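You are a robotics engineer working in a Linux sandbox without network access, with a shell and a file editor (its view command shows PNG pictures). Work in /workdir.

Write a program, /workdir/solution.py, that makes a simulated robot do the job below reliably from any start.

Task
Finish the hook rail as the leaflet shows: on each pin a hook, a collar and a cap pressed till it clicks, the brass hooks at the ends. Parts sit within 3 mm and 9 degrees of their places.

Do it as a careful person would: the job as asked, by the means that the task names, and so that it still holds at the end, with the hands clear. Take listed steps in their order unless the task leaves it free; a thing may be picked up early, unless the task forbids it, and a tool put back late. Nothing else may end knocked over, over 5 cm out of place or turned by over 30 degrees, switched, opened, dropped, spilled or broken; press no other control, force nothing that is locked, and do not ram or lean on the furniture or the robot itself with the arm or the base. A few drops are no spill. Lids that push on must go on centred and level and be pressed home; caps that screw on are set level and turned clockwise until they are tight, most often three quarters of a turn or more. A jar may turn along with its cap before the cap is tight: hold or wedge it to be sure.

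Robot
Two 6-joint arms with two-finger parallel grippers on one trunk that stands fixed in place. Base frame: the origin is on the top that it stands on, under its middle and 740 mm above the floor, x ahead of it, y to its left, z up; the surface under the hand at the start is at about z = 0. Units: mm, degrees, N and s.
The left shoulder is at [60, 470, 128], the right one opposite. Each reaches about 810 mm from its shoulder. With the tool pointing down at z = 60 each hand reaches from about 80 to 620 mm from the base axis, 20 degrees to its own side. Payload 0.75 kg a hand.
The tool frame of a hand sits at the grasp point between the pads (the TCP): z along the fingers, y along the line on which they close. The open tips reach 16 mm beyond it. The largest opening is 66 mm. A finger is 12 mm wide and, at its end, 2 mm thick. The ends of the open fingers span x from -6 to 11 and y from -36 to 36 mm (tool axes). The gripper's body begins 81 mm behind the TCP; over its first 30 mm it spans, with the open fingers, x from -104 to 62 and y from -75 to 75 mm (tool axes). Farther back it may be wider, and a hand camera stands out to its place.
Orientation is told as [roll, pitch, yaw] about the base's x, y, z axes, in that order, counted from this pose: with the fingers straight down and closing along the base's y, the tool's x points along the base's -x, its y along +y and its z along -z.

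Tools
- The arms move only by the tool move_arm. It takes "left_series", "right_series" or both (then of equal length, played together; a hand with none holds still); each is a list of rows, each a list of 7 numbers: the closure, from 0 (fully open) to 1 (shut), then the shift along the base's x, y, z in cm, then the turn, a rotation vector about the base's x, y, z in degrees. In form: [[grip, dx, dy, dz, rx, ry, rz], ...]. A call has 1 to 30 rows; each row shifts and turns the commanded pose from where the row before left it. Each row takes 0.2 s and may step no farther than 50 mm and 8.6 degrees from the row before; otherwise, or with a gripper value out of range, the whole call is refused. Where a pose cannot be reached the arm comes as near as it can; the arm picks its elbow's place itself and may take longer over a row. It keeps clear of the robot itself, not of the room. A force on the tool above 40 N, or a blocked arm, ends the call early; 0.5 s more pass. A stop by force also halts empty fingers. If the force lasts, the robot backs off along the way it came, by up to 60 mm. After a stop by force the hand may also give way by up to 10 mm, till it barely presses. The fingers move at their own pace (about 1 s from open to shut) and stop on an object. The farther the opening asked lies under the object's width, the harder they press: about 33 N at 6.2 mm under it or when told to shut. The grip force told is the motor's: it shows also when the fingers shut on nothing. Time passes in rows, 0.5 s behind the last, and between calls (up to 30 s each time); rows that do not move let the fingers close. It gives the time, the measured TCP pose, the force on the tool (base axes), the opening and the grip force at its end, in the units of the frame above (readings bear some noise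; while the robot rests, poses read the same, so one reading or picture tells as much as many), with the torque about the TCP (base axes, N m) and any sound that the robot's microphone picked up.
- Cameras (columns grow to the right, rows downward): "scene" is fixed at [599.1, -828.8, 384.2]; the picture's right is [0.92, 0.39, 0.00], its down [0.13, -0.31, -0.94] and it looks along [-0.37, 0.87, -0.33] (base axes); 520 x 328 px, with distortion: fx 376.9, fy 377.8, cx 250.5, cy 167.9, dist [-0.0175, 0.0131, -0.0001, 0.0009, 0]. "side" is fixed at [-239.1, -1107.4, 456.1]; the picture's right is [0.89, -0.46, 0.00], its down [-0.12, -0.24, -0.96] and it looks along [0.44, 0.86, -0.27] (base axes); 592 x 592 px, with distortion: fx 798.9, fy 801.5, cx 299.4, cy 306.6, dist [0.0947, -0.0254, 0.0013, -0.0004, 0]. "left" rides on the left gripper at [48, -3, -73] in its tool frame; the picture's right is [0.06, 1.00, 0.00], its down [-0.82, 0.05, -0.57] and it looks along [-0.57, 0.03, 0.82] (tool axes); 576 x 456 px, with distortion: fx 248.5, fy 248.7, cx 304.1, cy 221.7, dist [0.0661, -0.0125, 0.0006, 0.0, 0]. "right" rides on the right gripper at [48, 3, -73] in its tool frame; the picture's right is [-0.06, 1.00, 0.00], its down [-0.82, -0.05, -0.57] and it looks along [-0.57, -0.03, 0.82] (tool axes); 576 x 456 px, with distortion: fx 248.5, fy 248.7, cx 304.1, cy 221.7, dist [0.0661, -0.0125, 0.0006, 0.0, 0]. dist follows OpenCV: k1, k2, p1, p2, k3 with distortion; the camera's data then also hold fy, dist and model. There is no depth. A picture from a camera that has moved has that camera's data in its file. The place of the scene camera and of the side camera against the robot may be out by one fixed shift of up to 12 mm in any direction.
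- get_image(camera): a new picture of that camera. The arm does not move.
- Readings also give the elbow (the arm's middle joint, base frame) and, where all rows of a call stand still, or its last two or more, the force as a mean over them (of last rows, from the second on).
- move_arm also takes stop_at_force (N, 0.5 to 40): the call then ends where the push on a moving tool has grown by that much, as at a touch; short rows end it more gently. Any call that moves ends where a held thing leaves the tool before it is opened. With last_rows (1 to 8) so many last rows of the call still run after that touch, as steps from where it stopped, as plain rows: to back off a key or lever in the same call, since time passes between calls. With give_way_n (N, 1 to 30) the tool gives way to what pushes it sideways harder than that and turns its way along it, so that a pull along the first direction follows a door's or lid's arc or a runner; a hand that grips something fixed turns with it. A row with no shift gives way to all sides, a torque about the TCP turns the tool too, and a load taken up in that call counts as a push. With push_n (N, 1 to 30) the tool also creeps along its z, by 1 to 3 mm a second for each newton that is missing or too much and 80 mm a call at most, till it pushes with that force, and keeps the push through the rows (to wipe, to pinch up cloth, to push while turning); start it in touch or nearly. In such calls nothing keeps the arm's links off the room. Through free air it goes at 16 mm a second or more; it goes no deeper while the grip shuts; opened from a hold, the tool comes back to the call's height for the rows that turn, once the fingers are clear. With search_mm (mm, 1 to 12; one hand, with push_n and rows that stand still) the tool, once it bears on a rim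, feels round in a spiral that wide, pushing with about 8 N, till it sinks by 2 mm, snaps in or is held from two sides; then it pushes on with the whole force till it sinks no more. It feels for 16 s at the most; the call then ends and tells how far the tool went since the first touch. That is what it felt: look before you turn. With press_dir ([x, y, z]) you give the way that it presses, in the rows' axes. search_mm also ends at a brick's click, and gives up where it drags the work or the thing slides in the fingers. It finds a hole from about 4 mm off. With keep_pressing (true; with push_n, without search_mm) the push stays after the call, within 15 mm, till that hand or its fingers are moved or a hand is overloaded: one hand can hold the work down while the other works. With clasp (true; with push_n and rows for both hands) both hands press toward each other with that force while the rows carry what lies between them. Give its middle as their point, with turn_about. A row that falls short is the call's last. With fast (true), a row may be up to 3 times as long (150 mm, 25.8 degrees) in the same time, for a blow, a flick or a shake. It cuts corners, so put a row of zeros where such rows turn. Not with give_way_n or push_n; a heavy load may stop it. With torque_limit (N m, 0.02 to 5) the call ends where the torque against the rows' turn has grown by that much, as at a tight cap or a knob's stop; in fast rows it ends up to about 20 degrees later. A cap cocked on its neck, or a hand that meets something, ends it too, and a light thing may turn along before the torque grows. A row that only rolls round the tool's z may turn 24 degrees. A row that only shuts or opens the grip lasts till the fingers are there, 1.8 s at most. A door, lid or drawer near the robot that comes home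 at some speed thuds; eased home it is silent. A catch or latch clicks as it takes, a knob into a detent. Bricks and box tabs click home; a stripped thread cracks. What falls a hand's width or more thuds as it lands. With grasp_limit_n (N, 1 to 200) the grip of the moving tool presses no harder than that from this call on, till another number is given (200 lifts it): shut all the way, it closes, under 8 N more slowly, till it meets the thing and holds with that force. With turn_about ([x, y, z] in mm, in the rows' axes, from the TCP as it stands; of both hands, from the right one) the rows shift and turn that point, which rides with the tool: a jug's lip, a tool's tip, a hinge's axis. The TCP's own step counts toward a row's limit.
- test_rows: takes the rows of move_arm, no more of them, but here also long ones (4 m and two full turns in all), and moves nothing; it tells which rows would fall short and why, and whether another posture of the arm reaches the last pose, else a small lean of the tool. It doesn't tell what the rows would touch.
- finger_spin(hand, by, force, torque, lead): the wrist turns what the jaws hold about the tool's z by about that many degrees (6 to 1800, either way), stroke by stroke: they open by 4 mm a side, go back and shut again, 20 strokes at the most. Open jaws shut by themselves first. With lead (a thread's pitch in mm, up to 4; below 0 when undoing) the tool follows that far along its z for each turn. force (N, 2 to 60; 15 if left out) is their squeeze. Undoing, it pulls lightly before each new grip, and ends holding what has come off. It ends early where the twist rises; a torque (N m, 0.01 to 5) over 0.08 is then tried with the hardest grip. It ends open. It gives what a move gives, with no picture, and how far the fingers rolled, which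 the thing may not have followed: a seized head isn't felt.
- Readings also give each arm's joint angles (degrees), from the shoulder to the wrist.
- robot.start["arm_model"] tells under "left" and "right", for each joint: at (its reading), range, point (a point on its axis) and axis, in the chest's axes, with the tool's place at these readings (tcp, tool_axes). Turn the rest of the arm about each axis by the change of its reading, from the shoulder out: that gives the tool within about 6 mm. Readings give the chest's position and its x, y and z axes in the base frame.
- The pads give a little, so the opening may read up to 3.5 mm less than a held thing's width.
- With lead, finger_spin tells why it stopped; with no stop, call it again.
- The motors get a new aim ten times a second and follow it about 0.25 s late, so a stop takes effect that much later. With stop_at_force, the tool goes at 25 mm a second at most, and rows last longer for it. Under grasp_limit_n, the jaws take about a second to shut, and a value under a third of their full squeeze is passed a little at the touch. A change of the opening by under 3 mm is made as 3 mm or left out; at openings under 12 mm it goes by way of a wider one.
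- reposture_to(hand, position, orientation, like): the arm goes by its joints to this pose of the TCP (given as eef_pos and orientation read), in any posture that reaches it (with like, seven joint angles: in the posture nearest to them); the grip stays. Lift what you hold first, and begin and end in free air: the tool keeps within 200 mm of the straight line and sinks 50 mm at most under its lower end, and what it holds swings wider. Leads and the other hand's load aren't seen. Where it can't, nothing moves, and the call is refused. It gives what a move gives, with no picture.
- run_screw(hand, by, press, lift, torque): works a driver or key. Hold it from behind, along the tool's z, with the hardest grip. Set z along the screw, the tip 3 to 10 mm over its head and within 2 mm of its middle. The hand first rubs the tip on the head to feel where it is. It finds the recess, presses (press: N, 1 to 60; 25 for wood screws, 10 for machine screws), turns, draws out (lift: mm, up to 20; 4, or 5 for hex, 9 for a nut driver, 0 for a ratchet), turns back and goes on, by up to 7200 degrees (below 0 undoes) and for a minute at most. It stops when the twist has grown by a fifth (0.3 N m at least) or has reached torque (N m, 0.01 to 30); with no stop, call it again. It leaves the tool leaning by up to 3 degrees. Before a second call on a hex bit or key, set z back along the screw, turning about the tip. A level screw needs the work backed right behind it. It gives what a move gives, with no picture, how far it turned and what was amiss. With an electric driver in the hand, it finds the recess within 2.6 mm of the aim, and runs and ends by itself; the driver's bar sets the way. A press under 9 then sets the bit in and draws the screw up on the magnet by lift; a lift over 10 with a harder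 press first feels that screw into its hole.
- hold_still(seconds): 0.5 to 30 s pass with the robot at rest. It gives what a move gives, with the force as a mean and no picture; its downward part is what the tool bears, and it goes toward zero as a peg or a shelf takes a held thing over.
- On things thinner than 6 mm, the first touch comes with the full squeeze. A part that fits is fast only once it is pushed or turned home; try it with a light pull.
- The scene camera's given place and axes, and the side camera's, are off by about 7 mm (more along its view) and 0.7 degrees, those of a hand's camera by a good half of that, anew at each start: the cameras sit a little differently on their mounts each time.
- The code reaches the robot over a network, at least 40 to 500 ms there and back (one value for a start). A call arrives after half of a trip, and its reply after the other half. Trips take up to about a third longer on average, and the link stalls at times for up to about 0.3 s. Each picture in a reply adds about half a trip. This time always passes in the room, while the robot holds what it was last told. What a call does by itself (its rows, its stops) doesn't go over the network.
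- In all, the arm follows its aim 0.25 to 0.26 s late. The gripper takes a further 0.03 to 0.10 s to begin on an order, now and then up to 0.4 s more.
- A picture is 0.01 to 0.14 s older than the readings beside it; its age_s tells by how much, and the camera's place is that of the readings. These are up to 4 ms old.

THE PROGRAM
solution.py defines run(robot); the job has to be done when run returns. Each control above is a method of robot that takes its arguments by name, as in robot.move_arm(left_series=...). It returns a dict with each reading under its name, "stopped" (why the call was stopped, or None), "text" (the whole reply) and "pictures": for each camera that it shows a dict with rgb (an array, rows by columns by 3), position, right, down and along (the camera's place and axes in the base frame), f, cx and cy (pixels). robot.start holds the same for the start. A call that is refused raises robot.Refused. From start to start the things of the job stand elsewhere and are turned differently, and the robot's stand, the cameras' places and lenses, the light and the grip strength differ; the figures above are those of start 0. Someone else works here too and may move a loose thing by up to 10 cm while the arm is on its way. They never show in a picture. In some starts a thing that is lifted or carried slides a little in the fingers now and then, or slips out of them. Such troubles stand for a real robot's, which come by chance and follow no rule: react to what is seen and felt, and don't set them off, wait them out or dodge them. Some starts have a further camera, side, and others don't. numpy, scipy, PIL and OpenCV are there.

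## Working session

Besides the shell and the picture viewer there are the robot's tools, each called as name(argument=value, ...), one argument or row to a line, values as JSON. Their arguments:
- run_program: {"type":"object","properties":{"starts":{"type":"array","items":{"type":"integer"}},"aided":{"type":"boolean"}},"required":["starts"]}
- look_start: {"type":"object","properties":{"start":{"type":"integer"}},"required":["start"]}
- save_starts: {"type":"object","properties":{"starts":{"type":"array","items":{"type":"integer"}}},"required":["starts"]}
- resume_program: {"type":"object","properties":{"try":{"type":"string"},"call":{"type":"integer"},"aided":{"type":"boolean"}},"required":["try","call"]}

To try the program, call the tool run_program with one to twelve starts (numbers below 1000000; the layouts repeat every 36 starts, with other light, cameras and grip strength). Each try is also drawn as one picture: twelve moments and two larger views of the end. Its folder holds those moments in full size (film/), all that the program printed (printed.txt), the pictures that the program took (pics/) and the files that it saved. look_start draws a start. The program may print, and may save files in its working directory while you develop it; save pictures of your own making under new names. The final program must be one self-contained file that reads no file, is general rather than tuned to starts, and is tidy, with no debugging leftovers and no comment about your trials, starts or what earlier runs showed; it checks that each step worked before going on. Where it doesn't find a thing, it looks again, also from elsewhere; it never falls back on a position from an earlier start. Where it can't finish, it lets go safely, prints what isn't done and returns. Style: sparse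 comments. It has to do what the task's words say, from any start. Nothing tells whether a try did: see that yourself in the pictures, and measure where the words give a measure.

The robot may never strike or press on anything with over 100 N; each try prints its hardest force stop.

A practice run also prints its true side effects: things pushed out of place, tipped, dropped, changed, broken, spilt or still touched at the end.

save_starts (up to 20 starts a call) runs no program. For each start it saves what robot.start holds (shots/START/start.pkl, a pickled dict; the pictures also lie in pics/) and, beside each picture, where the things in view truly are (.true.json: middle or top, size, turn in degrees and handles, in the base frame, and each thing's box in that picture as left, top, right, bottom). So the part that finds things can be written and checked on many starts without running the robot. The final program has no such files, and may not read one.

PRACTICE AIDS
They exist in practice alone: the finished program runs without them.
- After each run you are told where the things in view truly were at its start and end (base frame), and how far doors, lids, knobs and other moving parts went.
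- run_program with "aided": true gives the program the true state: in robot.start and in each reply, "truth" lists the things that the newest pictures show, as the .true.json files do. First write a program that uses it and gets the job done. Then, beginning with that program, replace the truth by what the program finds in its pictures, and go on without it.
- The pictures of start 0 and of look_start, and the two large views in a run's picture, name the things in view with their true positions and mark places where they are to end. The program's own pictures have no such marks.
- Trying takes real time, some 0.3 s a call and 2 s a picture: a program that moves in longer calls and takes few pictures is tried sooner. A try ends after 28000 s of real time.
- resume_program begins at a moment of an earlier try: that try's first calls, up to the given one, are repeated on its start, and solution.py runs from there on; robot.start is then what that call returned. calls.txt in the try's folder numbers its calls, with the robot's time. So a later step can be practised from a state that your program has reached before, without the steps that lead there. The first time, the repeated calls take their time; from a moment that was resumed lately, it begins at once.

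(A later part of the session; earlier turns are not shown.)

run_program(
  starts=[0,1,13],
  aided=true,
)

```text
start 0: the program ran to its end; ended at 209 s after 140 calls; force stops 0; side effects: none; picture: runs/007_start0/film.png
truly, at the start (base frame, mm): tall brass hook middle [309.0, 360.0, 47.0], turned -90.0 degrees; metal collar middle [509.0, -216.0, 23.0], turned 174.0 degrees; short steel hook middle [421.0, 445.0, 38.0], turned -147.0 degrees; metal collar middle [509.0, -302.0, 23.0], turned -18.0 degrees; short steel hook middle [385.0, 345.0, 38.0], turned 57.0 degrees; metal collar middle [429.0, -406.0, 23.0], turned -114.0 degrees; short steel hook middle [424.0, 284.0, 38.0], turned 150.0 degrees; metal collar middle [390.0, -244.0, 23.0], turned -166.0 degrees; tall brass hook middle [309.0, 290.0, 47.0], turned -90.0 degrees; metal collar middle [410.0, -340.0, 23.0], turned -90.0 degrees; cream dome cap middle [308.0, -174.0, 26.0], turned 98.0 degrees; cream dome cap middle [331.0, -280.0, 26.0], turned -81.0 degrees; cream dome cap middle [361.0, -398.0, 26.0], turned -16.0 degrees; cream dome cap middle [275.0, -259.0, 26.0], turned 14.0 degrees; cream dome cap middle [290.0, -397.0, 26.0], turned 171.0 degrees; pinned red rail middle [365.0, 10.0, 36.0], turned -90.0 degrees
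truly, at the end (base frame, mm): tall brass hook middle [309.0, 360.0, 47.0], turned -90.0 degrees; metal collar middle [509.0, -216.0, 23.0], turned 174.0 degrees; short steel hook middle [362.0, 91.0, 55.0], turned -89.0 degrees; metal collar middle [509.0, -302.0, 23.0], turned -18.0 degrees; short steel hook middle [385.0, 346.0, 38.0], turned 57.0 degrees; metal collar middle [429.0, -406.0, 23.0], turned -114.0 degrees; short steel hook middle [424.0, 284.0, 38.0], turned 150.0 degrees; metal collar middle [379.0, -150.0, 40.0], turned -114.0 degrees; tall brass hook middle [363.0, 171.0, 64.0], turned -89.0 degrees; metal collar middle [410.0, -340.0, 23.0], turned -90.0 degrees; cream dome cap middle [308.0, -174.0, 26.0], turned 98.0 degrees; cream dome cap middle [379.0, -150.0, 55.0], turned -22.0 degrees; cream dome cap middle [361.0, -398.0, 26.0], turned -16.0 degrees; cream dome cap middle [275.0, -259.0, 26.0], turned 14.0 degrees; cream dome cap middle [290.0, -397.0, 26.0], turned 171.0 degrees; pinned red rail middle [366.0, 11.0, 36.0], turned -90.0 degrees
, 0.0001], [0.0, 1.0, 0.0], [-0.0001, 0.0, 1.0]]
heard: snap
    truth 45 [379.0, -150.0, 55.0] -21.0 0 [47.0, 63.0]
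push t 201.2 p [ 372.62 -150.8    65.05] err [0.96 0.57 0.77] rot [ 0.53 -0.78  0.07] F [-5.3, -5.2, 17.3] gap 13.5 33.4 []
time_s: 201.2
left_eef_pos: [264.4, 404.6, 231.4]
left_orientation: [1.2, -1.1, -0.7]
left_contact_force: [0.7, -0.3, 0.3]
left_mean force: [0.07, 0.05, -0.09]
left_wrist_torque: [-0.01, 0.0, 0.01]
left_finger_gap: 30.0
left_grip_force: 0.0
left_joint angles: [19.1, -27.8, 0.0, 115.9, -1.5, 91.3, 18.3]
left_elbow: [-23.1, 498.9, 421.0]
right_eef_pos: [374.0, -148.0, 65.9]
right_orientation: [-2.8, 0.9, 174.6]
right_contact_force: [-5.3, -5.2, 17.3]
right_mean force: [-4.32, -4.57, 17.12]
right_wrist_torque: [-0.44, 0.23, -0.01]
right_finger_gap: 13.5
right_grip_force: 33.4
right_joint angles: [45.3, 21.5, 0.0, 92.1, 1.2, 63.7, -130.0]
right_elbow: [175.9, -352.9, 385.3]
right joints allow a turn about the tool's z of: [300.0, -40.0]
chest position: [0.0, 0.2, 128.1]
chest axes: [[1.0, 0.0, 0.0002], [0.0, 1.0, -0.0001], [-0.0002, 0.0001, 1.0]]
    truth 46 [379.0, -150.0, 55.0] -21.0 1 [47.0, 63.0]
push t 203.6 p [ 374.77 -150.63   59.86] err [ 3.37  0.9  -4.37] rot [ 1.07 -1.62  0.03] F [-8.1, -12.3, 29.5] gap 12.9 33.4 []
time_s: 203.6
left_eef_pos: [264.4, 404.6, 231.4]
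left_orientation: [1.2, -1.1, -0.7]
left_contact_force: [0.1, 0.0, 0.5]
left_mean force: [0.16, 0.07, 0.02]
left_wrist_torque: [0.0, -0.01, 0.02]
left_finger_gap: 30.0
left_grip_force: 0.0
left_joint angles: [19.1, -27.8, 0.0, 115.9, -1.5, 91.3, 18.3]
left_elbow: [-23.1, 498.9, 421.0]
right_eef_pos: [376.2, -147.9, 60.8]
right_orientation: [-3.4, 1.7, 174.5]
right_contact_force: [-8.1, -12.3, 29.5]
right_mean force: [-7.2, -9.35, 23.54]
right_wrist_torque: [-0.58, 0.5, -0.02]
right_finger_gap: 12.9
right_grip_force: 33.4
right_joint angles: [45.1, 21.6, 0.0, 93.1, 1.0, 61.6, -130.0]
right_elbow: [177.0, -353.0, 385.1]
right joints allow a turn about the tool's z of: [300.0, -40.0]
chest position: [0.0, 0.2, 128.1]
chest axes: [[1.0, 0.0, 0.0003], [0.0, 1.0, -0.0001], [-0.0003, 0.0001, 1.0]]
    truth 47 [379.0, -150.0, 55.0] -22.0 0 [47.0, 63.0]
open t 204.9 p [ 375.45 -145.8    51.51] err [  4.1    5.97 -12.7 ] rot [ 1.77 -1.77  0.08] F [-4.9, -3.8, 15.1] gap 30.3 1.0 []
up t 207.1 p [ 371.62 -150.04   65.59] err [ -0.25   1.25 -28.74] rot [ 0.28 -0.16  0.15] F [-0.6, -1.4, -0.3] gap 30.0 0.0 []
    truth 48 [379.0, -150.0, 55.0] -22.0 0 [47.0, 63.0]

start 1: the program ran to its end; ended at 233 s after 142 calls; force stops 0; side effects: none; picture: runs/007_start1/film.png
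truly, at the start (base frame, mm): tall brass hook middle [309.0, 410.0, 47.0], turned -90.0 degrees; metal collar middle [465.0, -200.0, 23.0], turned -90.0 degrees; short steel hook middle [379.0, 417.0, 38.0], turned 131.0 degrees; metal collar middle [509.0, -255.0, 23.0], turned -42.0 degrees; short steel hook middle [447.0, 400.0, 38.0], turned -99.0 degrees; metal collar middle [466.0, -376.0, 23.0], turned 13.0 degrees; short steel hook middle [425.0, 334.0, 38.0], turned -99.0 degrees; metal collar middle [427.0, -237.0, 23.0], turned -69.0 degrees; tall brass hook middle [309.0, 340.0, 47.0], turned -90.0 degrees; metal collar middle [405.0, -331.0, 23.0], turned 92.0 degrees; cream dome cap middle [371.0, -187.0, 26.0], turned -78.0 degrees; cream dome cap middle [335.0, -260.0, 26.0], turned -90.0 degrees; cream dome cap middle [365.0, -322.0, 26.0], turned 146.0 degrees; cream dome cap middle [255.0, -164.0, 26.0], turned -126.0 degrees; cream dome cap middle [280.0, -290.0, 26.0], turned -90.0 degrees; pinned red rail middle [365.0, 60.0, 36.0], turned -90.0 degrees
truly, at the end (base frame, mm): tall brass hook middle [309.0, 410.0, 47.0], turned -90.0 degrees; metal collar middle [465.0, -200.0, 23.0], turned -90.0 degrees; short steel hook middle [363.0, 140.0, 55.0], turned -89.0 degrees; metal collar middle [509.0, -255.0, 23.0], turned -42.0 degrees; short steel hook middle [447.0, 400.0, 38.0], turned -99.0 degrees; metal collar middle [466.0, -376.0, 23.0], turned 13.0 degrees; short steel hook middle [425.0, 334.0, 38.0], turned -100.0 degrees; metal collar middle [379.0, -100.0, 40.0], turned -12.0 degrees; tall brass hook middle [363.0, 221.0, 64.0], turned -89.0 degrees; metal collar middle [405.0, -331.0, 23.0], turned 92.0 degrees; cream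 dome cap middle [371.0, -187.0, 26.0], turned -78.0 degrees; cream dome cap middle [379.0, -101.0, 55.0], turned -24.0 degrees; cream dome cap middle [365.0, -322.0, 26.0], turned 146.0 degrees; cream dome cap middle [255.0, -164.0, 26.0], turned -126.0 degrees; cream dome cap middle [280.0, -290.0, 26.0], turned -90.0 degrees; pinned red rail middle [365.0, 60.0, 36.0], turned -90.0 degrees
0, 0.0, 0.0001], [0.0, 1.0, 0.0], [-0.0001, 0.0, 1.0]]
heard: snap
    truth 45 [379.0, -100.0, 55.0] -29.0 0 [47.0, 63.0]
push t 224.1 p [377.1  -99.84  65.44] err [0.98 1.82 0.83] rot [ 1.08 -1.03 -0.02] F [-1.5, -2.6, 17.9] gap 13.8 33.0 []
time_s: 224.1
left_eef_pos: [263.9, 407.5, 227.9]
left_orientation: [0.4, -0.3, -2.2]
left_contact_force: [-0.1, -1.1, 0.0]
left_mean force: [0.14, -0.13, 0.06]
left_wrist_torque: [0.0, -0.01, -0.02]
left_finger_gap: 29.9
left_grip_force: 0.1
left_joint angles: [17.5, -27.8, 0.0, 116.5, -0.5, 91.2, 15.2]
left_elbow: [-23.0, 496.1, 421.0]
right_eef_pos: [376.6, -104.9, 67.4]
right_orientation: [-0.3, -0.3, 178.2]
right_contact_force: [-1.5, -2.6, 17.9]
right_mean force: [-0.36, -0.54, 16.65]
right_wrist_torque: [-0.32, 0.09, 0.0]
right_finger_gap: 13.8
right_grip_force: 33.0
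right_joint angles: [48.9, 29.2, 0.0, 79.1, 0.4, 71.7, -129.4]
right_elbow: [190.2, -320.9, 360.9]
right joints allow a turn about the tool's z of: [300.0, -40.0]
chest position: [0.2, 0.2, 127.9]
chest axes: [[1.0, 0.0, 0.0002], [0.0, 1.0, -0.0001], [-0.0002, 0.0001, 1.0]]
    truth 46 [379.0, -100.0, 55.0] -29.0 0 [47.0, 63.0]
push t 226.8 p [378.96 -99.75  60.85] err [ 3.08  2.15 -3.71] rot [ 1.86 -1.74 -0.2 ] F [-6.0, -7.7, 24.3] gap 13.1 33.0 []
time_s: 226.8
left_eef_pos: [263.9, 407.5, 227.9]
left_orientation: [0.4, -0.3, -2.2]
left_contact_force: [-0.1, 0.6, -0.2]
left_mean force: [-0.02, -0.12, -0.08]
left_wrist_torque: [0.01, 0.01, 0.0]
left_finger_gap: 29.9
left_grip_force: 0.0
left_joint angles: [17.5, -27.8, 0.0, 116.5, -0.5, 91.2, 15.2]
left_elbow: [-23.0, 496.1, 421.0]
right_eef_pos: [378.5, -104.8, 62.7]
right_orientation: [-1.1, 0.4, 178.0]
right_contact_force: [-6.0, -7.7, 24.3]
right_mean force: [-3.57, -4.98, 22.9]
right_wrist_torque: [-0.37, 0.21, -0.03]
right_finger_gap: 13.1
right_grip_force: 33.0
right_joint angles: [48.8, 28.9, 0.0, 80.4, 0.4, 69.5, -129.4]
right_elbow: [190.0, -322.2, 362.1]
right joints allow a turn about the tool's z of: [300.0, -40.0]
chest position: [0.2, 0.2, 127.9]
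chest axes: [[1.0, 0.0, 0.0003], [0.0, 1.0, -0.0001], [-0.0003, 0.0001, 1.0]]
    truth 47 [379.0, -100.0, 55.0] -24.0 1 [47.0, 63.0]
open t 228.4 p [378.77 -95.09  50.99] err [  2.89   7.04 -13.56] rot [ 2.46 -1.75  0.3 ] F [-0.6, 2.2, 13.3] gap 29.6 0.1 []
up t 230.8 p [ 375.1  -102.26   61.75] err [ -1.22  -0.92 -32.9 ] rot [ 0.09 -0.4   0.09] F [-5.8, -5.3, -1.3] gap 30.2 0.1 []
    truth 48 [379.0, -101.0, 55.0] -24.0 0 [47.0, 63.0]

start 13: the program ran to its end; ended at 178 s after 131 calls; force stops 0; side effects: none; picture: runs/007_start13/film.png
truly, at the start (base frame, mm): tall brass hook middle [309.0, 310.0, 47.0], turned -90.0 degrees; metal collar middle [458.0, -263.0, 23.0], turned -11.0 degrees; short steel hook middle [510.0, 385.0, 38.0], turned 62.0 degrees; metal collar middle [481.0, -333.0, 23.0], turned 8.0 degrees; short steel hook middle [432.0, 280.0, 38.0], turned -90.0 degrees; metal collar middle [445.0, -380.0, 23.0], turned 81.0 degrees; short steel hook middle [498.0, 255.0, 38.0], turned 106.0 degrees; metal collar middle [427.0, -308.0, 23.0], turned -109.0 degrees; tall brass hook middle [309.0, 240.0, 47.0], turned -90.0 degrees; metal collar middle [410.0, -390.0, 23.0], turned -90.0 degrees; cream dome cap middle [302.0, -181.0, 26.0], turned 70.0 degrees; cream dome cap middle [380.0, -324.0, 26.0], turned -89.0 degrees; cream dome cap middle [344.0, -387.0, 26.0], turned 103.0 degrees; cream dome cap middle [250.0, -293.0, 26.0], turned -116.0 degrees; cream dome cap middle [280.0, -390.0, 26.0], turned -90.0 degrees; pinned red rail middle [365.0, -40.0, 36.0], turned -90.0 degrees
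truly, at the end (base frame, mm): tall brass hook middle [309.0, 310.0, 47.0], turned -90.0 degrees; metal collar middle [458.0, -263.0, 23.0], turned -11.0 degrees; short steel hook middle [510.0, 385.0, 38.0], turned 62.0 degrees; metal collar middle [481.0, -333.0, 23.0], turned 8.0 degrees; short steel hook middle [362.0, 40.0, 55.0], turned -90.0 degrees; metal collar middle [445.0, -380.0, 23.0], turned 81.0 degrees; short steel hook middle [498.0, 255.0, 38.0], turned 106.0 degrees; metal collar middle [417.0, -201.0, 23.0], turned -111.0 degrees; tall brass hook middle [363.0, 120.0, 64.0], turned -90.0 degrees; metal collar middle [410.0, -390.0, 23.0], turned -90.0 degrees; cream dome cap middle [302.0, -181.0, 26.0], turned 70.0 degrees; cream dome cap middle [397.0, -193.0, 26.0], turned -90.0 degrees; cream dome cap middle [344.0, -387.0, 26.0], turned 103.0 degrees; cream dome cap middle [250.0, -293.0, 26.0], turned -116.0 degrees; cream dome cap middle [280.0, -390.0, 26.0], turned -90.0 degrees; pinned red rail middle [364.0, -41.0, 36.0], turned -90.0 degrees

chest axes: [[1.0, 0.0, 0.0001], [0.0, 1.0, -0.0001], [-0.0001, 0.0001, 1.0]]
    truth 45 [383.0, -198.0, 61.0] -26.0 15 [50.0, 71.0]
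push t 170.1 p [ 387.79 -197.29   62.84] err [ 8.33  5.09 -2.61] rot [ 1.59 -2.09 -0.13] F [7.7, 6.9, 5.3] gap 13.9 31.2 []
time_s: 170.1
left_eef_pos: [257.8, 413.2, 229.5]
left_orientation: [3.1, 0.3, 3.7]
left_contact_force: [0.0, 0.7, 0.3]
left_mean force: [0.08, 0.02, -0.02]
left_wrist_torque: [0.01, 0.0, -0.02]
left_finger_gap: 30.0
left_grip_force: 0.1
left_joint angles: [18.7, -28.2, 0.0, 116.6, -2.7, 93.1, 22.2]
left_elbow: [-24.9, 499.1, 421.0]
right_eef_pos: [383.3, -201.1, 61.9]
right_orientation: [-0.4, 0.5, -179.2]
right_contact_force: [7.7, 6.9, 5.3]
right_mean force: [5.3, 2.11, 13.78]
right_wrist_torque: [-0.16, 0.04, 0.04]
right_finger_gap: 13.9
right_grip_force: 31.2
right_joint angles: [39.7, 18.0, 0.0, 98.4, -0.1, 62.9, -141.1]
right_elbow: [174.9, -375.1, 395.1]
right joints allow a turn about the tool's z of: [310.0, -30.0]
chest position: [-0.1, 0.2, 128.1]
chest axes: [[1.0, 0.0, 0.0], [0.0, 1.0, 0.0], [0.0, 0.0, 1.0]]
    truth 46 [386.0, -196.0, 53.0] -26.0 22 [42.0, 64.0]
push t 172.5 p [ 389.79 -197.06   51.57] err [ 10.66   5.53 -13.78] rot [ 2.21 -3.08 -0.11] F [4.4, 0.5, 28.6] gap 13.9 32.1 []
time_s: 172.5
left_eef_pos: [257.8, 413.2, 229.5]
left_orientation: [3.1, 0.3, 3.7]
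left_contact_force: [0.4, -0.7, 0.2]
left_mean force: [0.28, 0.04, -0.14]
left_wrist_torque: [-0.02, 0.03, -0.02]
left_finger_gap: 30.0
left_grip_force: 0.0
left_joint angles: [18.7, -28.2, 0.0, 116.6, -2.7, 93.1, 22.2]
left_elbow: [-24.9, 499.1, 421.0]
right_eef_pos: [385.3, -200.9, 50.5]
right_orientation: [-1.0, 1.5, -179.2]
right_contact_force: [4.4, 0.5, 28.6]
right_mean force: [5.31, 2.32, 21.77]
right_wrist_torque: [-0.25, 0.15, -0.07]
right_finger_gap: 13.9
right_grip_force: 32.1
right_joint angles: [39.7, 18.6, 0.0, 99.9, -0.2, 59.6, -141.0]
right_elbow: [177.0, -373.0, 393.1]
right joints allow a turn about the tool's z of: [310.0, -30.0]
chest position: [-0.1, 0.2, 128.1]
chest axes: [[1.0, 0.0, 0.0004], [0.0, 1.0, -0.0002], [-0.0004, 0.0002, 1.0]]
    truth 47 [388.0, -195.0, 43.0] -25.0 23 [32.0, 54.0]
open t 173.8 p [ 389.42 -190.32   52.3 ] err [ 10.52  12.63 -12.97] rot [ 3.14 -3.75  0.31] F [6.0, 6.3, 21.4] gap 28.4 0.1 []
up t 176.0 p [ 380.21 -202.61   57.34] err [  0.12  -0.66 -38.26] rot [ 0.25 -0.22  0.18] F [-0.8, -0.4, 0.7] gap 29.7 0.0 []
    truth 48 [397.0, -193.0, 26.0] -90.0 90 [15.0, 36.0]
```

```bash
cd /workdir; for s in 0; do grep -v -E '^(left_|right_|right joints|left joints|chest|time_s)' runs/007_start$s/printed.txt | cut -c1-220; done
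```

```text
cal 6 False
cal 6 False
cal 7 False
cal 4 True
cal 6 True
seen 5 [320.88 287.74  17.7 ] (array([0.92]), np.float64(0.5343727151197575))
hover t 22.5 p [283.8  287.28  58.61] err [-1.08 -0.58  0.11] rot [0.15 0.24 0.01] F [-0.7, 0.1, -2.7] gap 36.0 0.0 []
seen 6 [321.33 287.49  18.56] [0.9  0.95] 1.0176223539288929
low t 24.3 p [285.89 288.5   43.13] err [0.56 0.66 0.08] rot [0.08 0.11 0.05] F [1.1, 0.5, -2.2] gap 36.0 0.0 []
down t 25.9 p [285.51 287.12  37.08] err [ 0.18 -0.71  0.02] rot [0.11 0.7  0.36] F [-0.2, -1.8, -0.4] gap 36.0 0.1 []
trim t 27.3 p [285.4  287.93  37.37] err [0.07 0.09 0.31] rot [0.41 0.7  0.26] F [2.5, -1.1, -0.4] gap 36.0 0.1 []
shut t 28.7 p [285.3  287.93  37.37] err [-0.03  0.09  0.31] rot [0.41 0.7  0.26] F [2.6, -0.6, 0.3] gap 9.9 32.9 []
    truth 7 [309.0, 290.0, 47.0] -90.0 0 [18.0, 76.0]
lift t 30.6 p [285.39 287.75  62.09] err [ 0.06 -0.09  0.03] rot [ 0.03 -0.06  0.08] F [0.0, 0.2, -0.7] gap 9.9 33.5 []
    truth 8 [309.0, 290.0, 72.0] -90.0 1 [43.0, 102.0]
in hand 8 [36.26  0.39 18.37] -> [36.7   0.15 17.92] [ 0.13  0.61 -0.23] [0.98] 0.2325925911260938
over t 33.6 p [337.74 170.2   83.89] err [ 0.02  1.84 -0.99] rot [ 0.03  0.2  -0.02] F [-1.9, 2.3, -3.6] gap 9.9 32.8 []
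    truth 9 [363.0, 173.0, 91.0] -90.0 5 [60.0, 123.0]
in hand 9 [36.7   0.15 17.92] -> [36.37  0.22 17.98] [-0.52 -0.64  0.22] [0.79] 0.21954657220263277
marks [7 3] [ 0.02 -0.02  0.18]
near t 35.4 p [338.38 168.45  76.24] err [ 0.67  0.25 -0.2 ] rot [0.12 0.06 0.17] F [-0.9, 1.3, -2.4] gap 9.9 33.3 []
trim t 42.4 p [337.66 168.08  75.92] err [0.01 0.02 0.6 ] rot [ 0.52 -0.14  0.17] F [-0.9, 0.9, -1.6] gap 9.9 33.5 []
    truth 10 [363.0, 170.0, 84.0] -90.0 4 [53.0, 115.0]
enter t 44.3 p [337.46 167.79  67.26] err [-0.4  -0.07  0.51] rot [1.14 0.54 0.18] F [-0.5, 0.4, -1.7] gap 9.9 32.7 []
    truth 11 [363.0, 170.0, 75.0] -90.0 5 [44.0, 106.0]
seat t 46.6 p [336.66 167.39  53.68] err [-1.01 -0.9   1.31] rot [-0.15 -0.06  0.16] F [2.9, -3.3, 6.2] gap 9.9 33.8 []
    truth 12 [360.0, 170.0, 64.0] -89.0 3 [34.0, 95.0]
open t 48.8 p [336.96 167.39  53.88] err [-0.71 -0.87  1.51] rot [-0.05 -0.07  0.16] F [-1.6, 1.3, -1.0] gap 30.0 0.2 []
up t 50.6 p [336.86 167.74  83.13] err [-0.82 -0.57  0.74] rot [ 0.01 -0.03  0.05] F [1.0, -1.4, 0.4] gap 30.0 0.1 []
    truth 13 [361.0, 170.0, 64.0] -89.0 0 [35.0, 93.0]
seen 14 [427.07 426.73  18.07] (array([0.54]), np.float64(0.02509453088561428))
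hover t 71.3 p [407.11 457.47  58.95] err [-0.44  0.49  0.45] rot [ 0.04 -0.18  0.05] F [-3.9, -0.4, -0.9] gap 36.0 0.0 []
seen 15 [427.44 427.21  18.79] [0.54 0.84] 3.432787617152551
low t 73.1 p [408.31 458.19  43.39] err [0.27 0.65 0.1 ] rot [-0.03 -0.02 -0.17] F [-3.2, -1.0, -1.5] gap 36.0 0.2 []
down t 74.7 p [407.81 457.    36.44] err [-0.23 -0.53 -0.85] rot [-0.27  0.77 -0.15] F [1.7, -0.6, -1.2] gap 36.0 0.0 []
trim t 74.7 p [407.81 457.    36.44] err [-0.23 -0.53 -0.85] rot [-0.27  0.77 -0.15] F [1.7, -0.6, -1.2] gap 36.0 0.0 []
shut t 76.1 p [407.91 457.41  36.44] err [-0.13 -0.13 -0.85] rot [-0.22  0.68 -0.25] F [3.1, 0.1, 0.0] gap 10.2 32.4 []
    truth 16 [421.0, 445.0, 38.0] -147.0 2 [17.0, 59.0]
lift t 78.0 p [409.13 458.42  62.45] err [1.09 0.89 0.16] rot [-0.03 -0.1  -0.14] F [5.7, -0.5, 0.1] gap 10.2 32.9 []
    truth 17 [422.0, 446.0, 64.0] -147.0 2 [43.0, 85.0]
in hand 17 [36.02 -0.54 17.53] -> [36.32 -0.33 16.98] [ 5.76  0.39 -0.9 ] [0.76] 14.213192732128864
over t 95.4 p [336.44  92.74  82.77] err [-0.82  2.29 -0.64] rot [ 0.21  0.27 -0.02] F [-4.9, 5.5, -2.7] gap 10.2 32.7 []
    truth 18 [360.0, 95.0, 85.0] -90.0 7 [63.0, 106.0]
in hand 18 [36.32 -0.33 16.98] -> [36.3  -0.42 16.05] [1.97 1.27 0.14] [0.85] 2.1251535521492033
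marks [2 5] [-0.02  0.1  -0.03]
near t 97.3 p [335.52  90.17  73.52] err [-0.22 -0.32 -1.54] rot [ 0.28 -0.04 -0.29] F [-0.3, 1.7, -2.5] gap 10.2 32.9 []
trim t 102.9 p [335.62  90.18  74.4 ] err [-0.08 -0.13  0.4 ] rot [ 0.28 -0.14  0.01] F [-0.8, 0.9, -0.9] gap 10.2 32.9 []
    truth 19 [361.0, 93.0, 76.0] -90.0 9 [55.0, 97.0]
enter t 104.8 p [336.23  88.68  70.82] err [ 0.51 -1.61  5.77] rot [ 0.09 -0.03  0.12] F [0.3, -1.2, 0.3] gap 10.2 33.2 []
    truth 20 [362.0, 92.0, 73.0] -89.0 9 [51.0, 94.0]
harder t 107.0 p [336.85  89.19  55.77] err [ 0.89 -0.76 -9.8 ] rot [1.23 0.71 0.12] F [-0.2, 2.2, -2.1] gap 10.2 33.1 []
seat t 108.5 p [336.45  89.27  53.55] err [ 0.81 -1.23  2.72] rot [-0.61 -0.33  0.11] F [-1.6, 2.4, 0.5] gap 10.2 33.1 []
    truth 21 [362.0, 93.0, 56.0] -89.0 10 [34.0, 77.0]
open t 109.9 p [336.44  88.58  54.13] err [ 0.85 -1.95  3.42] rot [-0.52 -0.53  0.01] F [0.3, 0.1, 1.8] gap 30.0 0.0 []
up t 111.7 p [334.8   90.15  81.61] err [-0.93 -0.29  0.56] rot [-0.12 -0.02 -0.  ] F [0.1, -0.7, -1.6] gap 30.0 0.0 []
    truth 22 [362.0, 90.0, 55.0] -89.0 0 [35.0, 75.0]
cal 6 False
cal 6 False
cal 6 False
cal 5 True
cal 6 True
seen 28 [ 387.04 -244.6    18.15] (array([0.89]), np.float64(0.08394949694948822))
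hover t 140.7 p [ 385.46 -241.95   57.36] err [ 0.04 -0.17 -0.64] rot [-0.03 -0.06  0.07] F [-1.4, -1.1, -0.3] gap 36.0 0.0 []
seen 29 [ 387.01 -244.65   18.39] [0.89 0.94] 0.7325037612048944
low t 142.4 p [ 385.27 -242.07   42.76] err [-0.14 -0.26  0.36] rot [-0.   -0.05  0.2 ] F [-3.2, -2.2, -3.0] gap 36.0 0.1 []
down t 144.0 p [ 385.11 -241.16   35.63] err [-0.3   0.66 -0.76] rot [-0.11  0.46  0.32] F [-2.2, -1.2, -0.9] gap 36.0 0.2 []
trim t 146.8 p [ 384.73 -241.88   36.27] err [-0.68 -0.07 -0.12] rot [-0.33  0.67 -0.18] F [-4.2, -2.9, -2.2] gap 36.0 0.0 []
shut t 148.2 p [ 385.12 -241.37   36.65] err [-0.29  0.44  0.26] rot [-0.2   0.62 -0.18] F [-4.1, -2.8, 0.4] gap 13.5 32.5 []
    truth 30 [390.0, -243.0, 23.0] -164.0 1 [18.0, 27.0]
lift t 150.2 p [ 386.77 -240.87   62.25] err [1.36 0.95 0.86] rot [ 0.13 -0.22  0.02] F [3.0, 3.5, 1.1] gap 13.5 33.1 []
    truth 31 [391.0, -243.0, 48.0] -164.0 0 [44.0, 53.0]
in hand 31 [ 3.82 -0.26 18.25] -> [ 3.41 -0.15 18.07] [ 0.22 -0.18 -0.  ] [0.95] 0.1640779853773757
over t 154.1 p [ 371.21 -151.49   84.69] err [-0.34 -0.27  0.63] rot [-0.04 -0.11  0.03] F [0.4, -0.3, -0.6] gap 13.5 32.6 []
    truth 32 [377.0, -151.0, 71.0] -104.0 1 [66.0, 75.0]
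in hand 32 [ 3.41 -0.15 18.07] -> [ 3.52 -0.27 18.05] [-0.    0.09 -0.05] [0.95] 0.014049392031541251
marks [2 0] [-0.01 -0.05 -0.01]
near t 156.0 p [ 371.75 -150.61   76.08] err [0.29 0.73 0.03] rot [-0.03  0.04 -0.03] F [-2.4, -2.0, -1.7] gap 13.5 33.4 []
trim t 158.8 p [ 371.44 -151.12   75.09] err [-0.09  0.2   0.03] rot [-0.11  0.26  0.07] F [-2.2, -0.7, -0.3] gap 13.5 33.1 []
    truth 33 [378.0, -150.0, 61.0] -104.0 1 [57.0, 66.0]
enter t 160.8 p [ 372.41 -150.93   67.71] err [0.81 0.24 1.63] rot [-0.58  0.5   0.08] F [-1.1, 0.4, -0.3] gap 12.9 33.5 []
    truth 34 [379.0, -150.0, 54.0] -113.0 1 [49.0, 59.0]
seat t 163.1 p [ 372.21 -150.63   53.05] err [0.81 0.77 1.01] rot [ 0.19 -0.14 -0.04] F [0.9, 0.1, 4.6] gap 12.9 32.8 []
    truth 35 [378.0, -150.0, 40.0] -114.0 0 [35.0, 44.0]
open t 164.4 p [ 372.61 -150.12   53.13] err [1.27 1.31 1.11] rot [ 0.27 -0.35 -0.03] F [4.1, 4.4, 2.3] gap 30.0 0.1 []
up t 166.2 p [ 372.19 -151.12   82.31] err [0.8  0.21 0.27] rot [-0.05 -0.16 -0.05] F [3.6, 3.8, 0.7] gap 30.0 0.0 []
    truth 36 [379.0, -150.0, 40.0] -114.0 0 [35.0, 44.0]
seen 37 [ 327.22 -279.77   18.09] (array([0.95]), np.float64(1.64849857326322))
hover t 173.5 p [ 324.91 -276.8    58.14] err [-0.67  0.17 -0.86] rot [ 0.13  0.22 -0.01] F [-3.6, -2.2, -2.6] gap 36.0 0.1 []
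seen 38 [ 327.69 -279.83   18.  ] [0.95 0.93] 1.011598440548727
low t 175.3 p [ 326.22 -277.1    43.12] err [ 0.15 -0.08  0.12] rot [-0.07  0.01 -0.11] F [-1.5, 0.2, -2.2] gap 36.0 0.0 []
down t 176.9 p [ 325.76 -276.39   36.5 ] err [-0.3   0.63 -0.5 ] rot [-0.31  0.56 -0.09] F [-2.2, -1.1, -2.2] gap 36.0 0.1 []
trim t 176.9 p [ 325.76 -276.39   36.5 ] err [-0.3   0.63 -0.5 ] rot [-0.31  0.56 -0.09] F [-2.2, -1.1, -2.2] gap 36.0 0.1 []
shut t 178.3 p [ 326.58 -277.1    36.51] err [ 0.52 -0.08 -0.49] rot [-0.5   0.47  0.01] F [2.4, 1.5, -0.1] gap 13.5 33.2 []
    truth 39 [331.0, -280.0, 26.0] -81.0 0 [18.0, 34.0]
lift t 180.2 p [ 326.44 -276.42   61.66] err [ 0.38  0.6  -0.34] rot [0.08 0.09 0.41] F [3.6, 2.6, 0.2] gap 13.5 32.7 []
    truth 40 [331.0, -279.0, 51.0] -80.0 1 [43.0, 59.0]
in hand 40 [ 2.86  0.2  18.53] -> [ 3.18 -0.26 18.43] [0.48 0.72 0.08] [0.77] 0.24879545776004697
over t 184.0 p [ 372.2  -152.32   84.33] err [ 0.46 -1.   -0.1 ] rot [-0.05 -0.16 -0.06] F [-1.9, -2.9, -1.6] gap 13.5 33.4 []
    truth 41 [379.0, -152.0, 74.0] -21.0 0 [66.0, 82.0]
in hand 41 [ 3.18 -0.26 18.43] -> [ 3.32 -0.17 18.34] [-0.21  0.5  -0.04] [0.49] 0.06881022357513843
marks [2 0] [-0.13 -0.12 -0.  ]
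near t 185.9 p [ 371.68 -150.36   75.74] err [-0.24  0.89 -0.59] rot [0.18 0.03 0.  ] F [0.9, -0.6, -1.9] gap 13.5 33.1 []
trim t 192.9 p [ 372.1  -151.28   75.1 ] err [ 0.13 -0.18 -0.25] rot [-0.31  0.17  0.09] F [2.0, 1.6, -1.2] gap 13.5 33.4 []
    truth 42 [379.0, -151.0, 65.0] -21.0 0 [57.0, 73.0]
enter t 194.8 p [ 372.06 -151.11   67.13] err [-0.08 -0.19  0.75] rot [-0.86  0.72  0.1 ] F [-4.2, -5.1, -2.2] gap 13.5 33.0 []
    truth 43 [378.0, -151.0, 57.0] -21.0 1 [48.0, 65.0]
seat t 196.6 p [ 372.53 -150.63   66.59] err [0.73 0.65 2.28] rot [ 0.26 -0.37  0.05] F [1.8, 1.8, 3.7] gap 13.5 32.5 []
    truth 44 [379.0, -150.0, 56.0] -21.0 1 [48.0, 64.0]
push t 198.9 p [ 372.53 -150.81   65.18] err [0.79 0.49 0.88] rot [ 0.34 -0.57  0.06] F [-2.6, -2.7, 9.5] gap 13.5 33.0 []
heard: snap
    truth 45 [379.0, -150.0, 55.0] -21.0 0 [47.0, 63.0]
push t 201.2 p [ 372.62 -150.8    65.05] err [0.96 0.57 0.77] rot [ 0.53 -0.78  0.07] F [-5.3, -5.2, 17.3] gap 13.5 33.4 []
    truth 46 [379.0, -150.0, 55.0] -21.0 1 [47.0, 63.0]
push t 203.6 p [ 374.77 -150.63   59.86] err [ 3.37  0.9  -4.37] rot [ 1.07 -1.62  0.03] F [-8.1, -12.3, 29.5] gap 12.9 33.4 []
    truth 47 [379.0, -150.0, 55.0] -22.0 0 [47.0, 63.0]
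open t 204.9 p [ 375.45 -145.8    51.51] err [  4.1    5.97 -12.7 ] rot [ 1.77 -1.77  0.08] F [-4.9, -3.8, 15.1] gap 30.3 1.0 []
up t 207.1 p [ 371.62 -150.04   65.59] err [ -0.25   1.25 -28.74] rot [ 0.28 -0.16  0.15] F [-0.6, -1.4, -0.3] gap 30.0 0.0 []
    truth 48 [379.0, -150.0, 55.0] -22.0 0 [47.0, 63.0]
```

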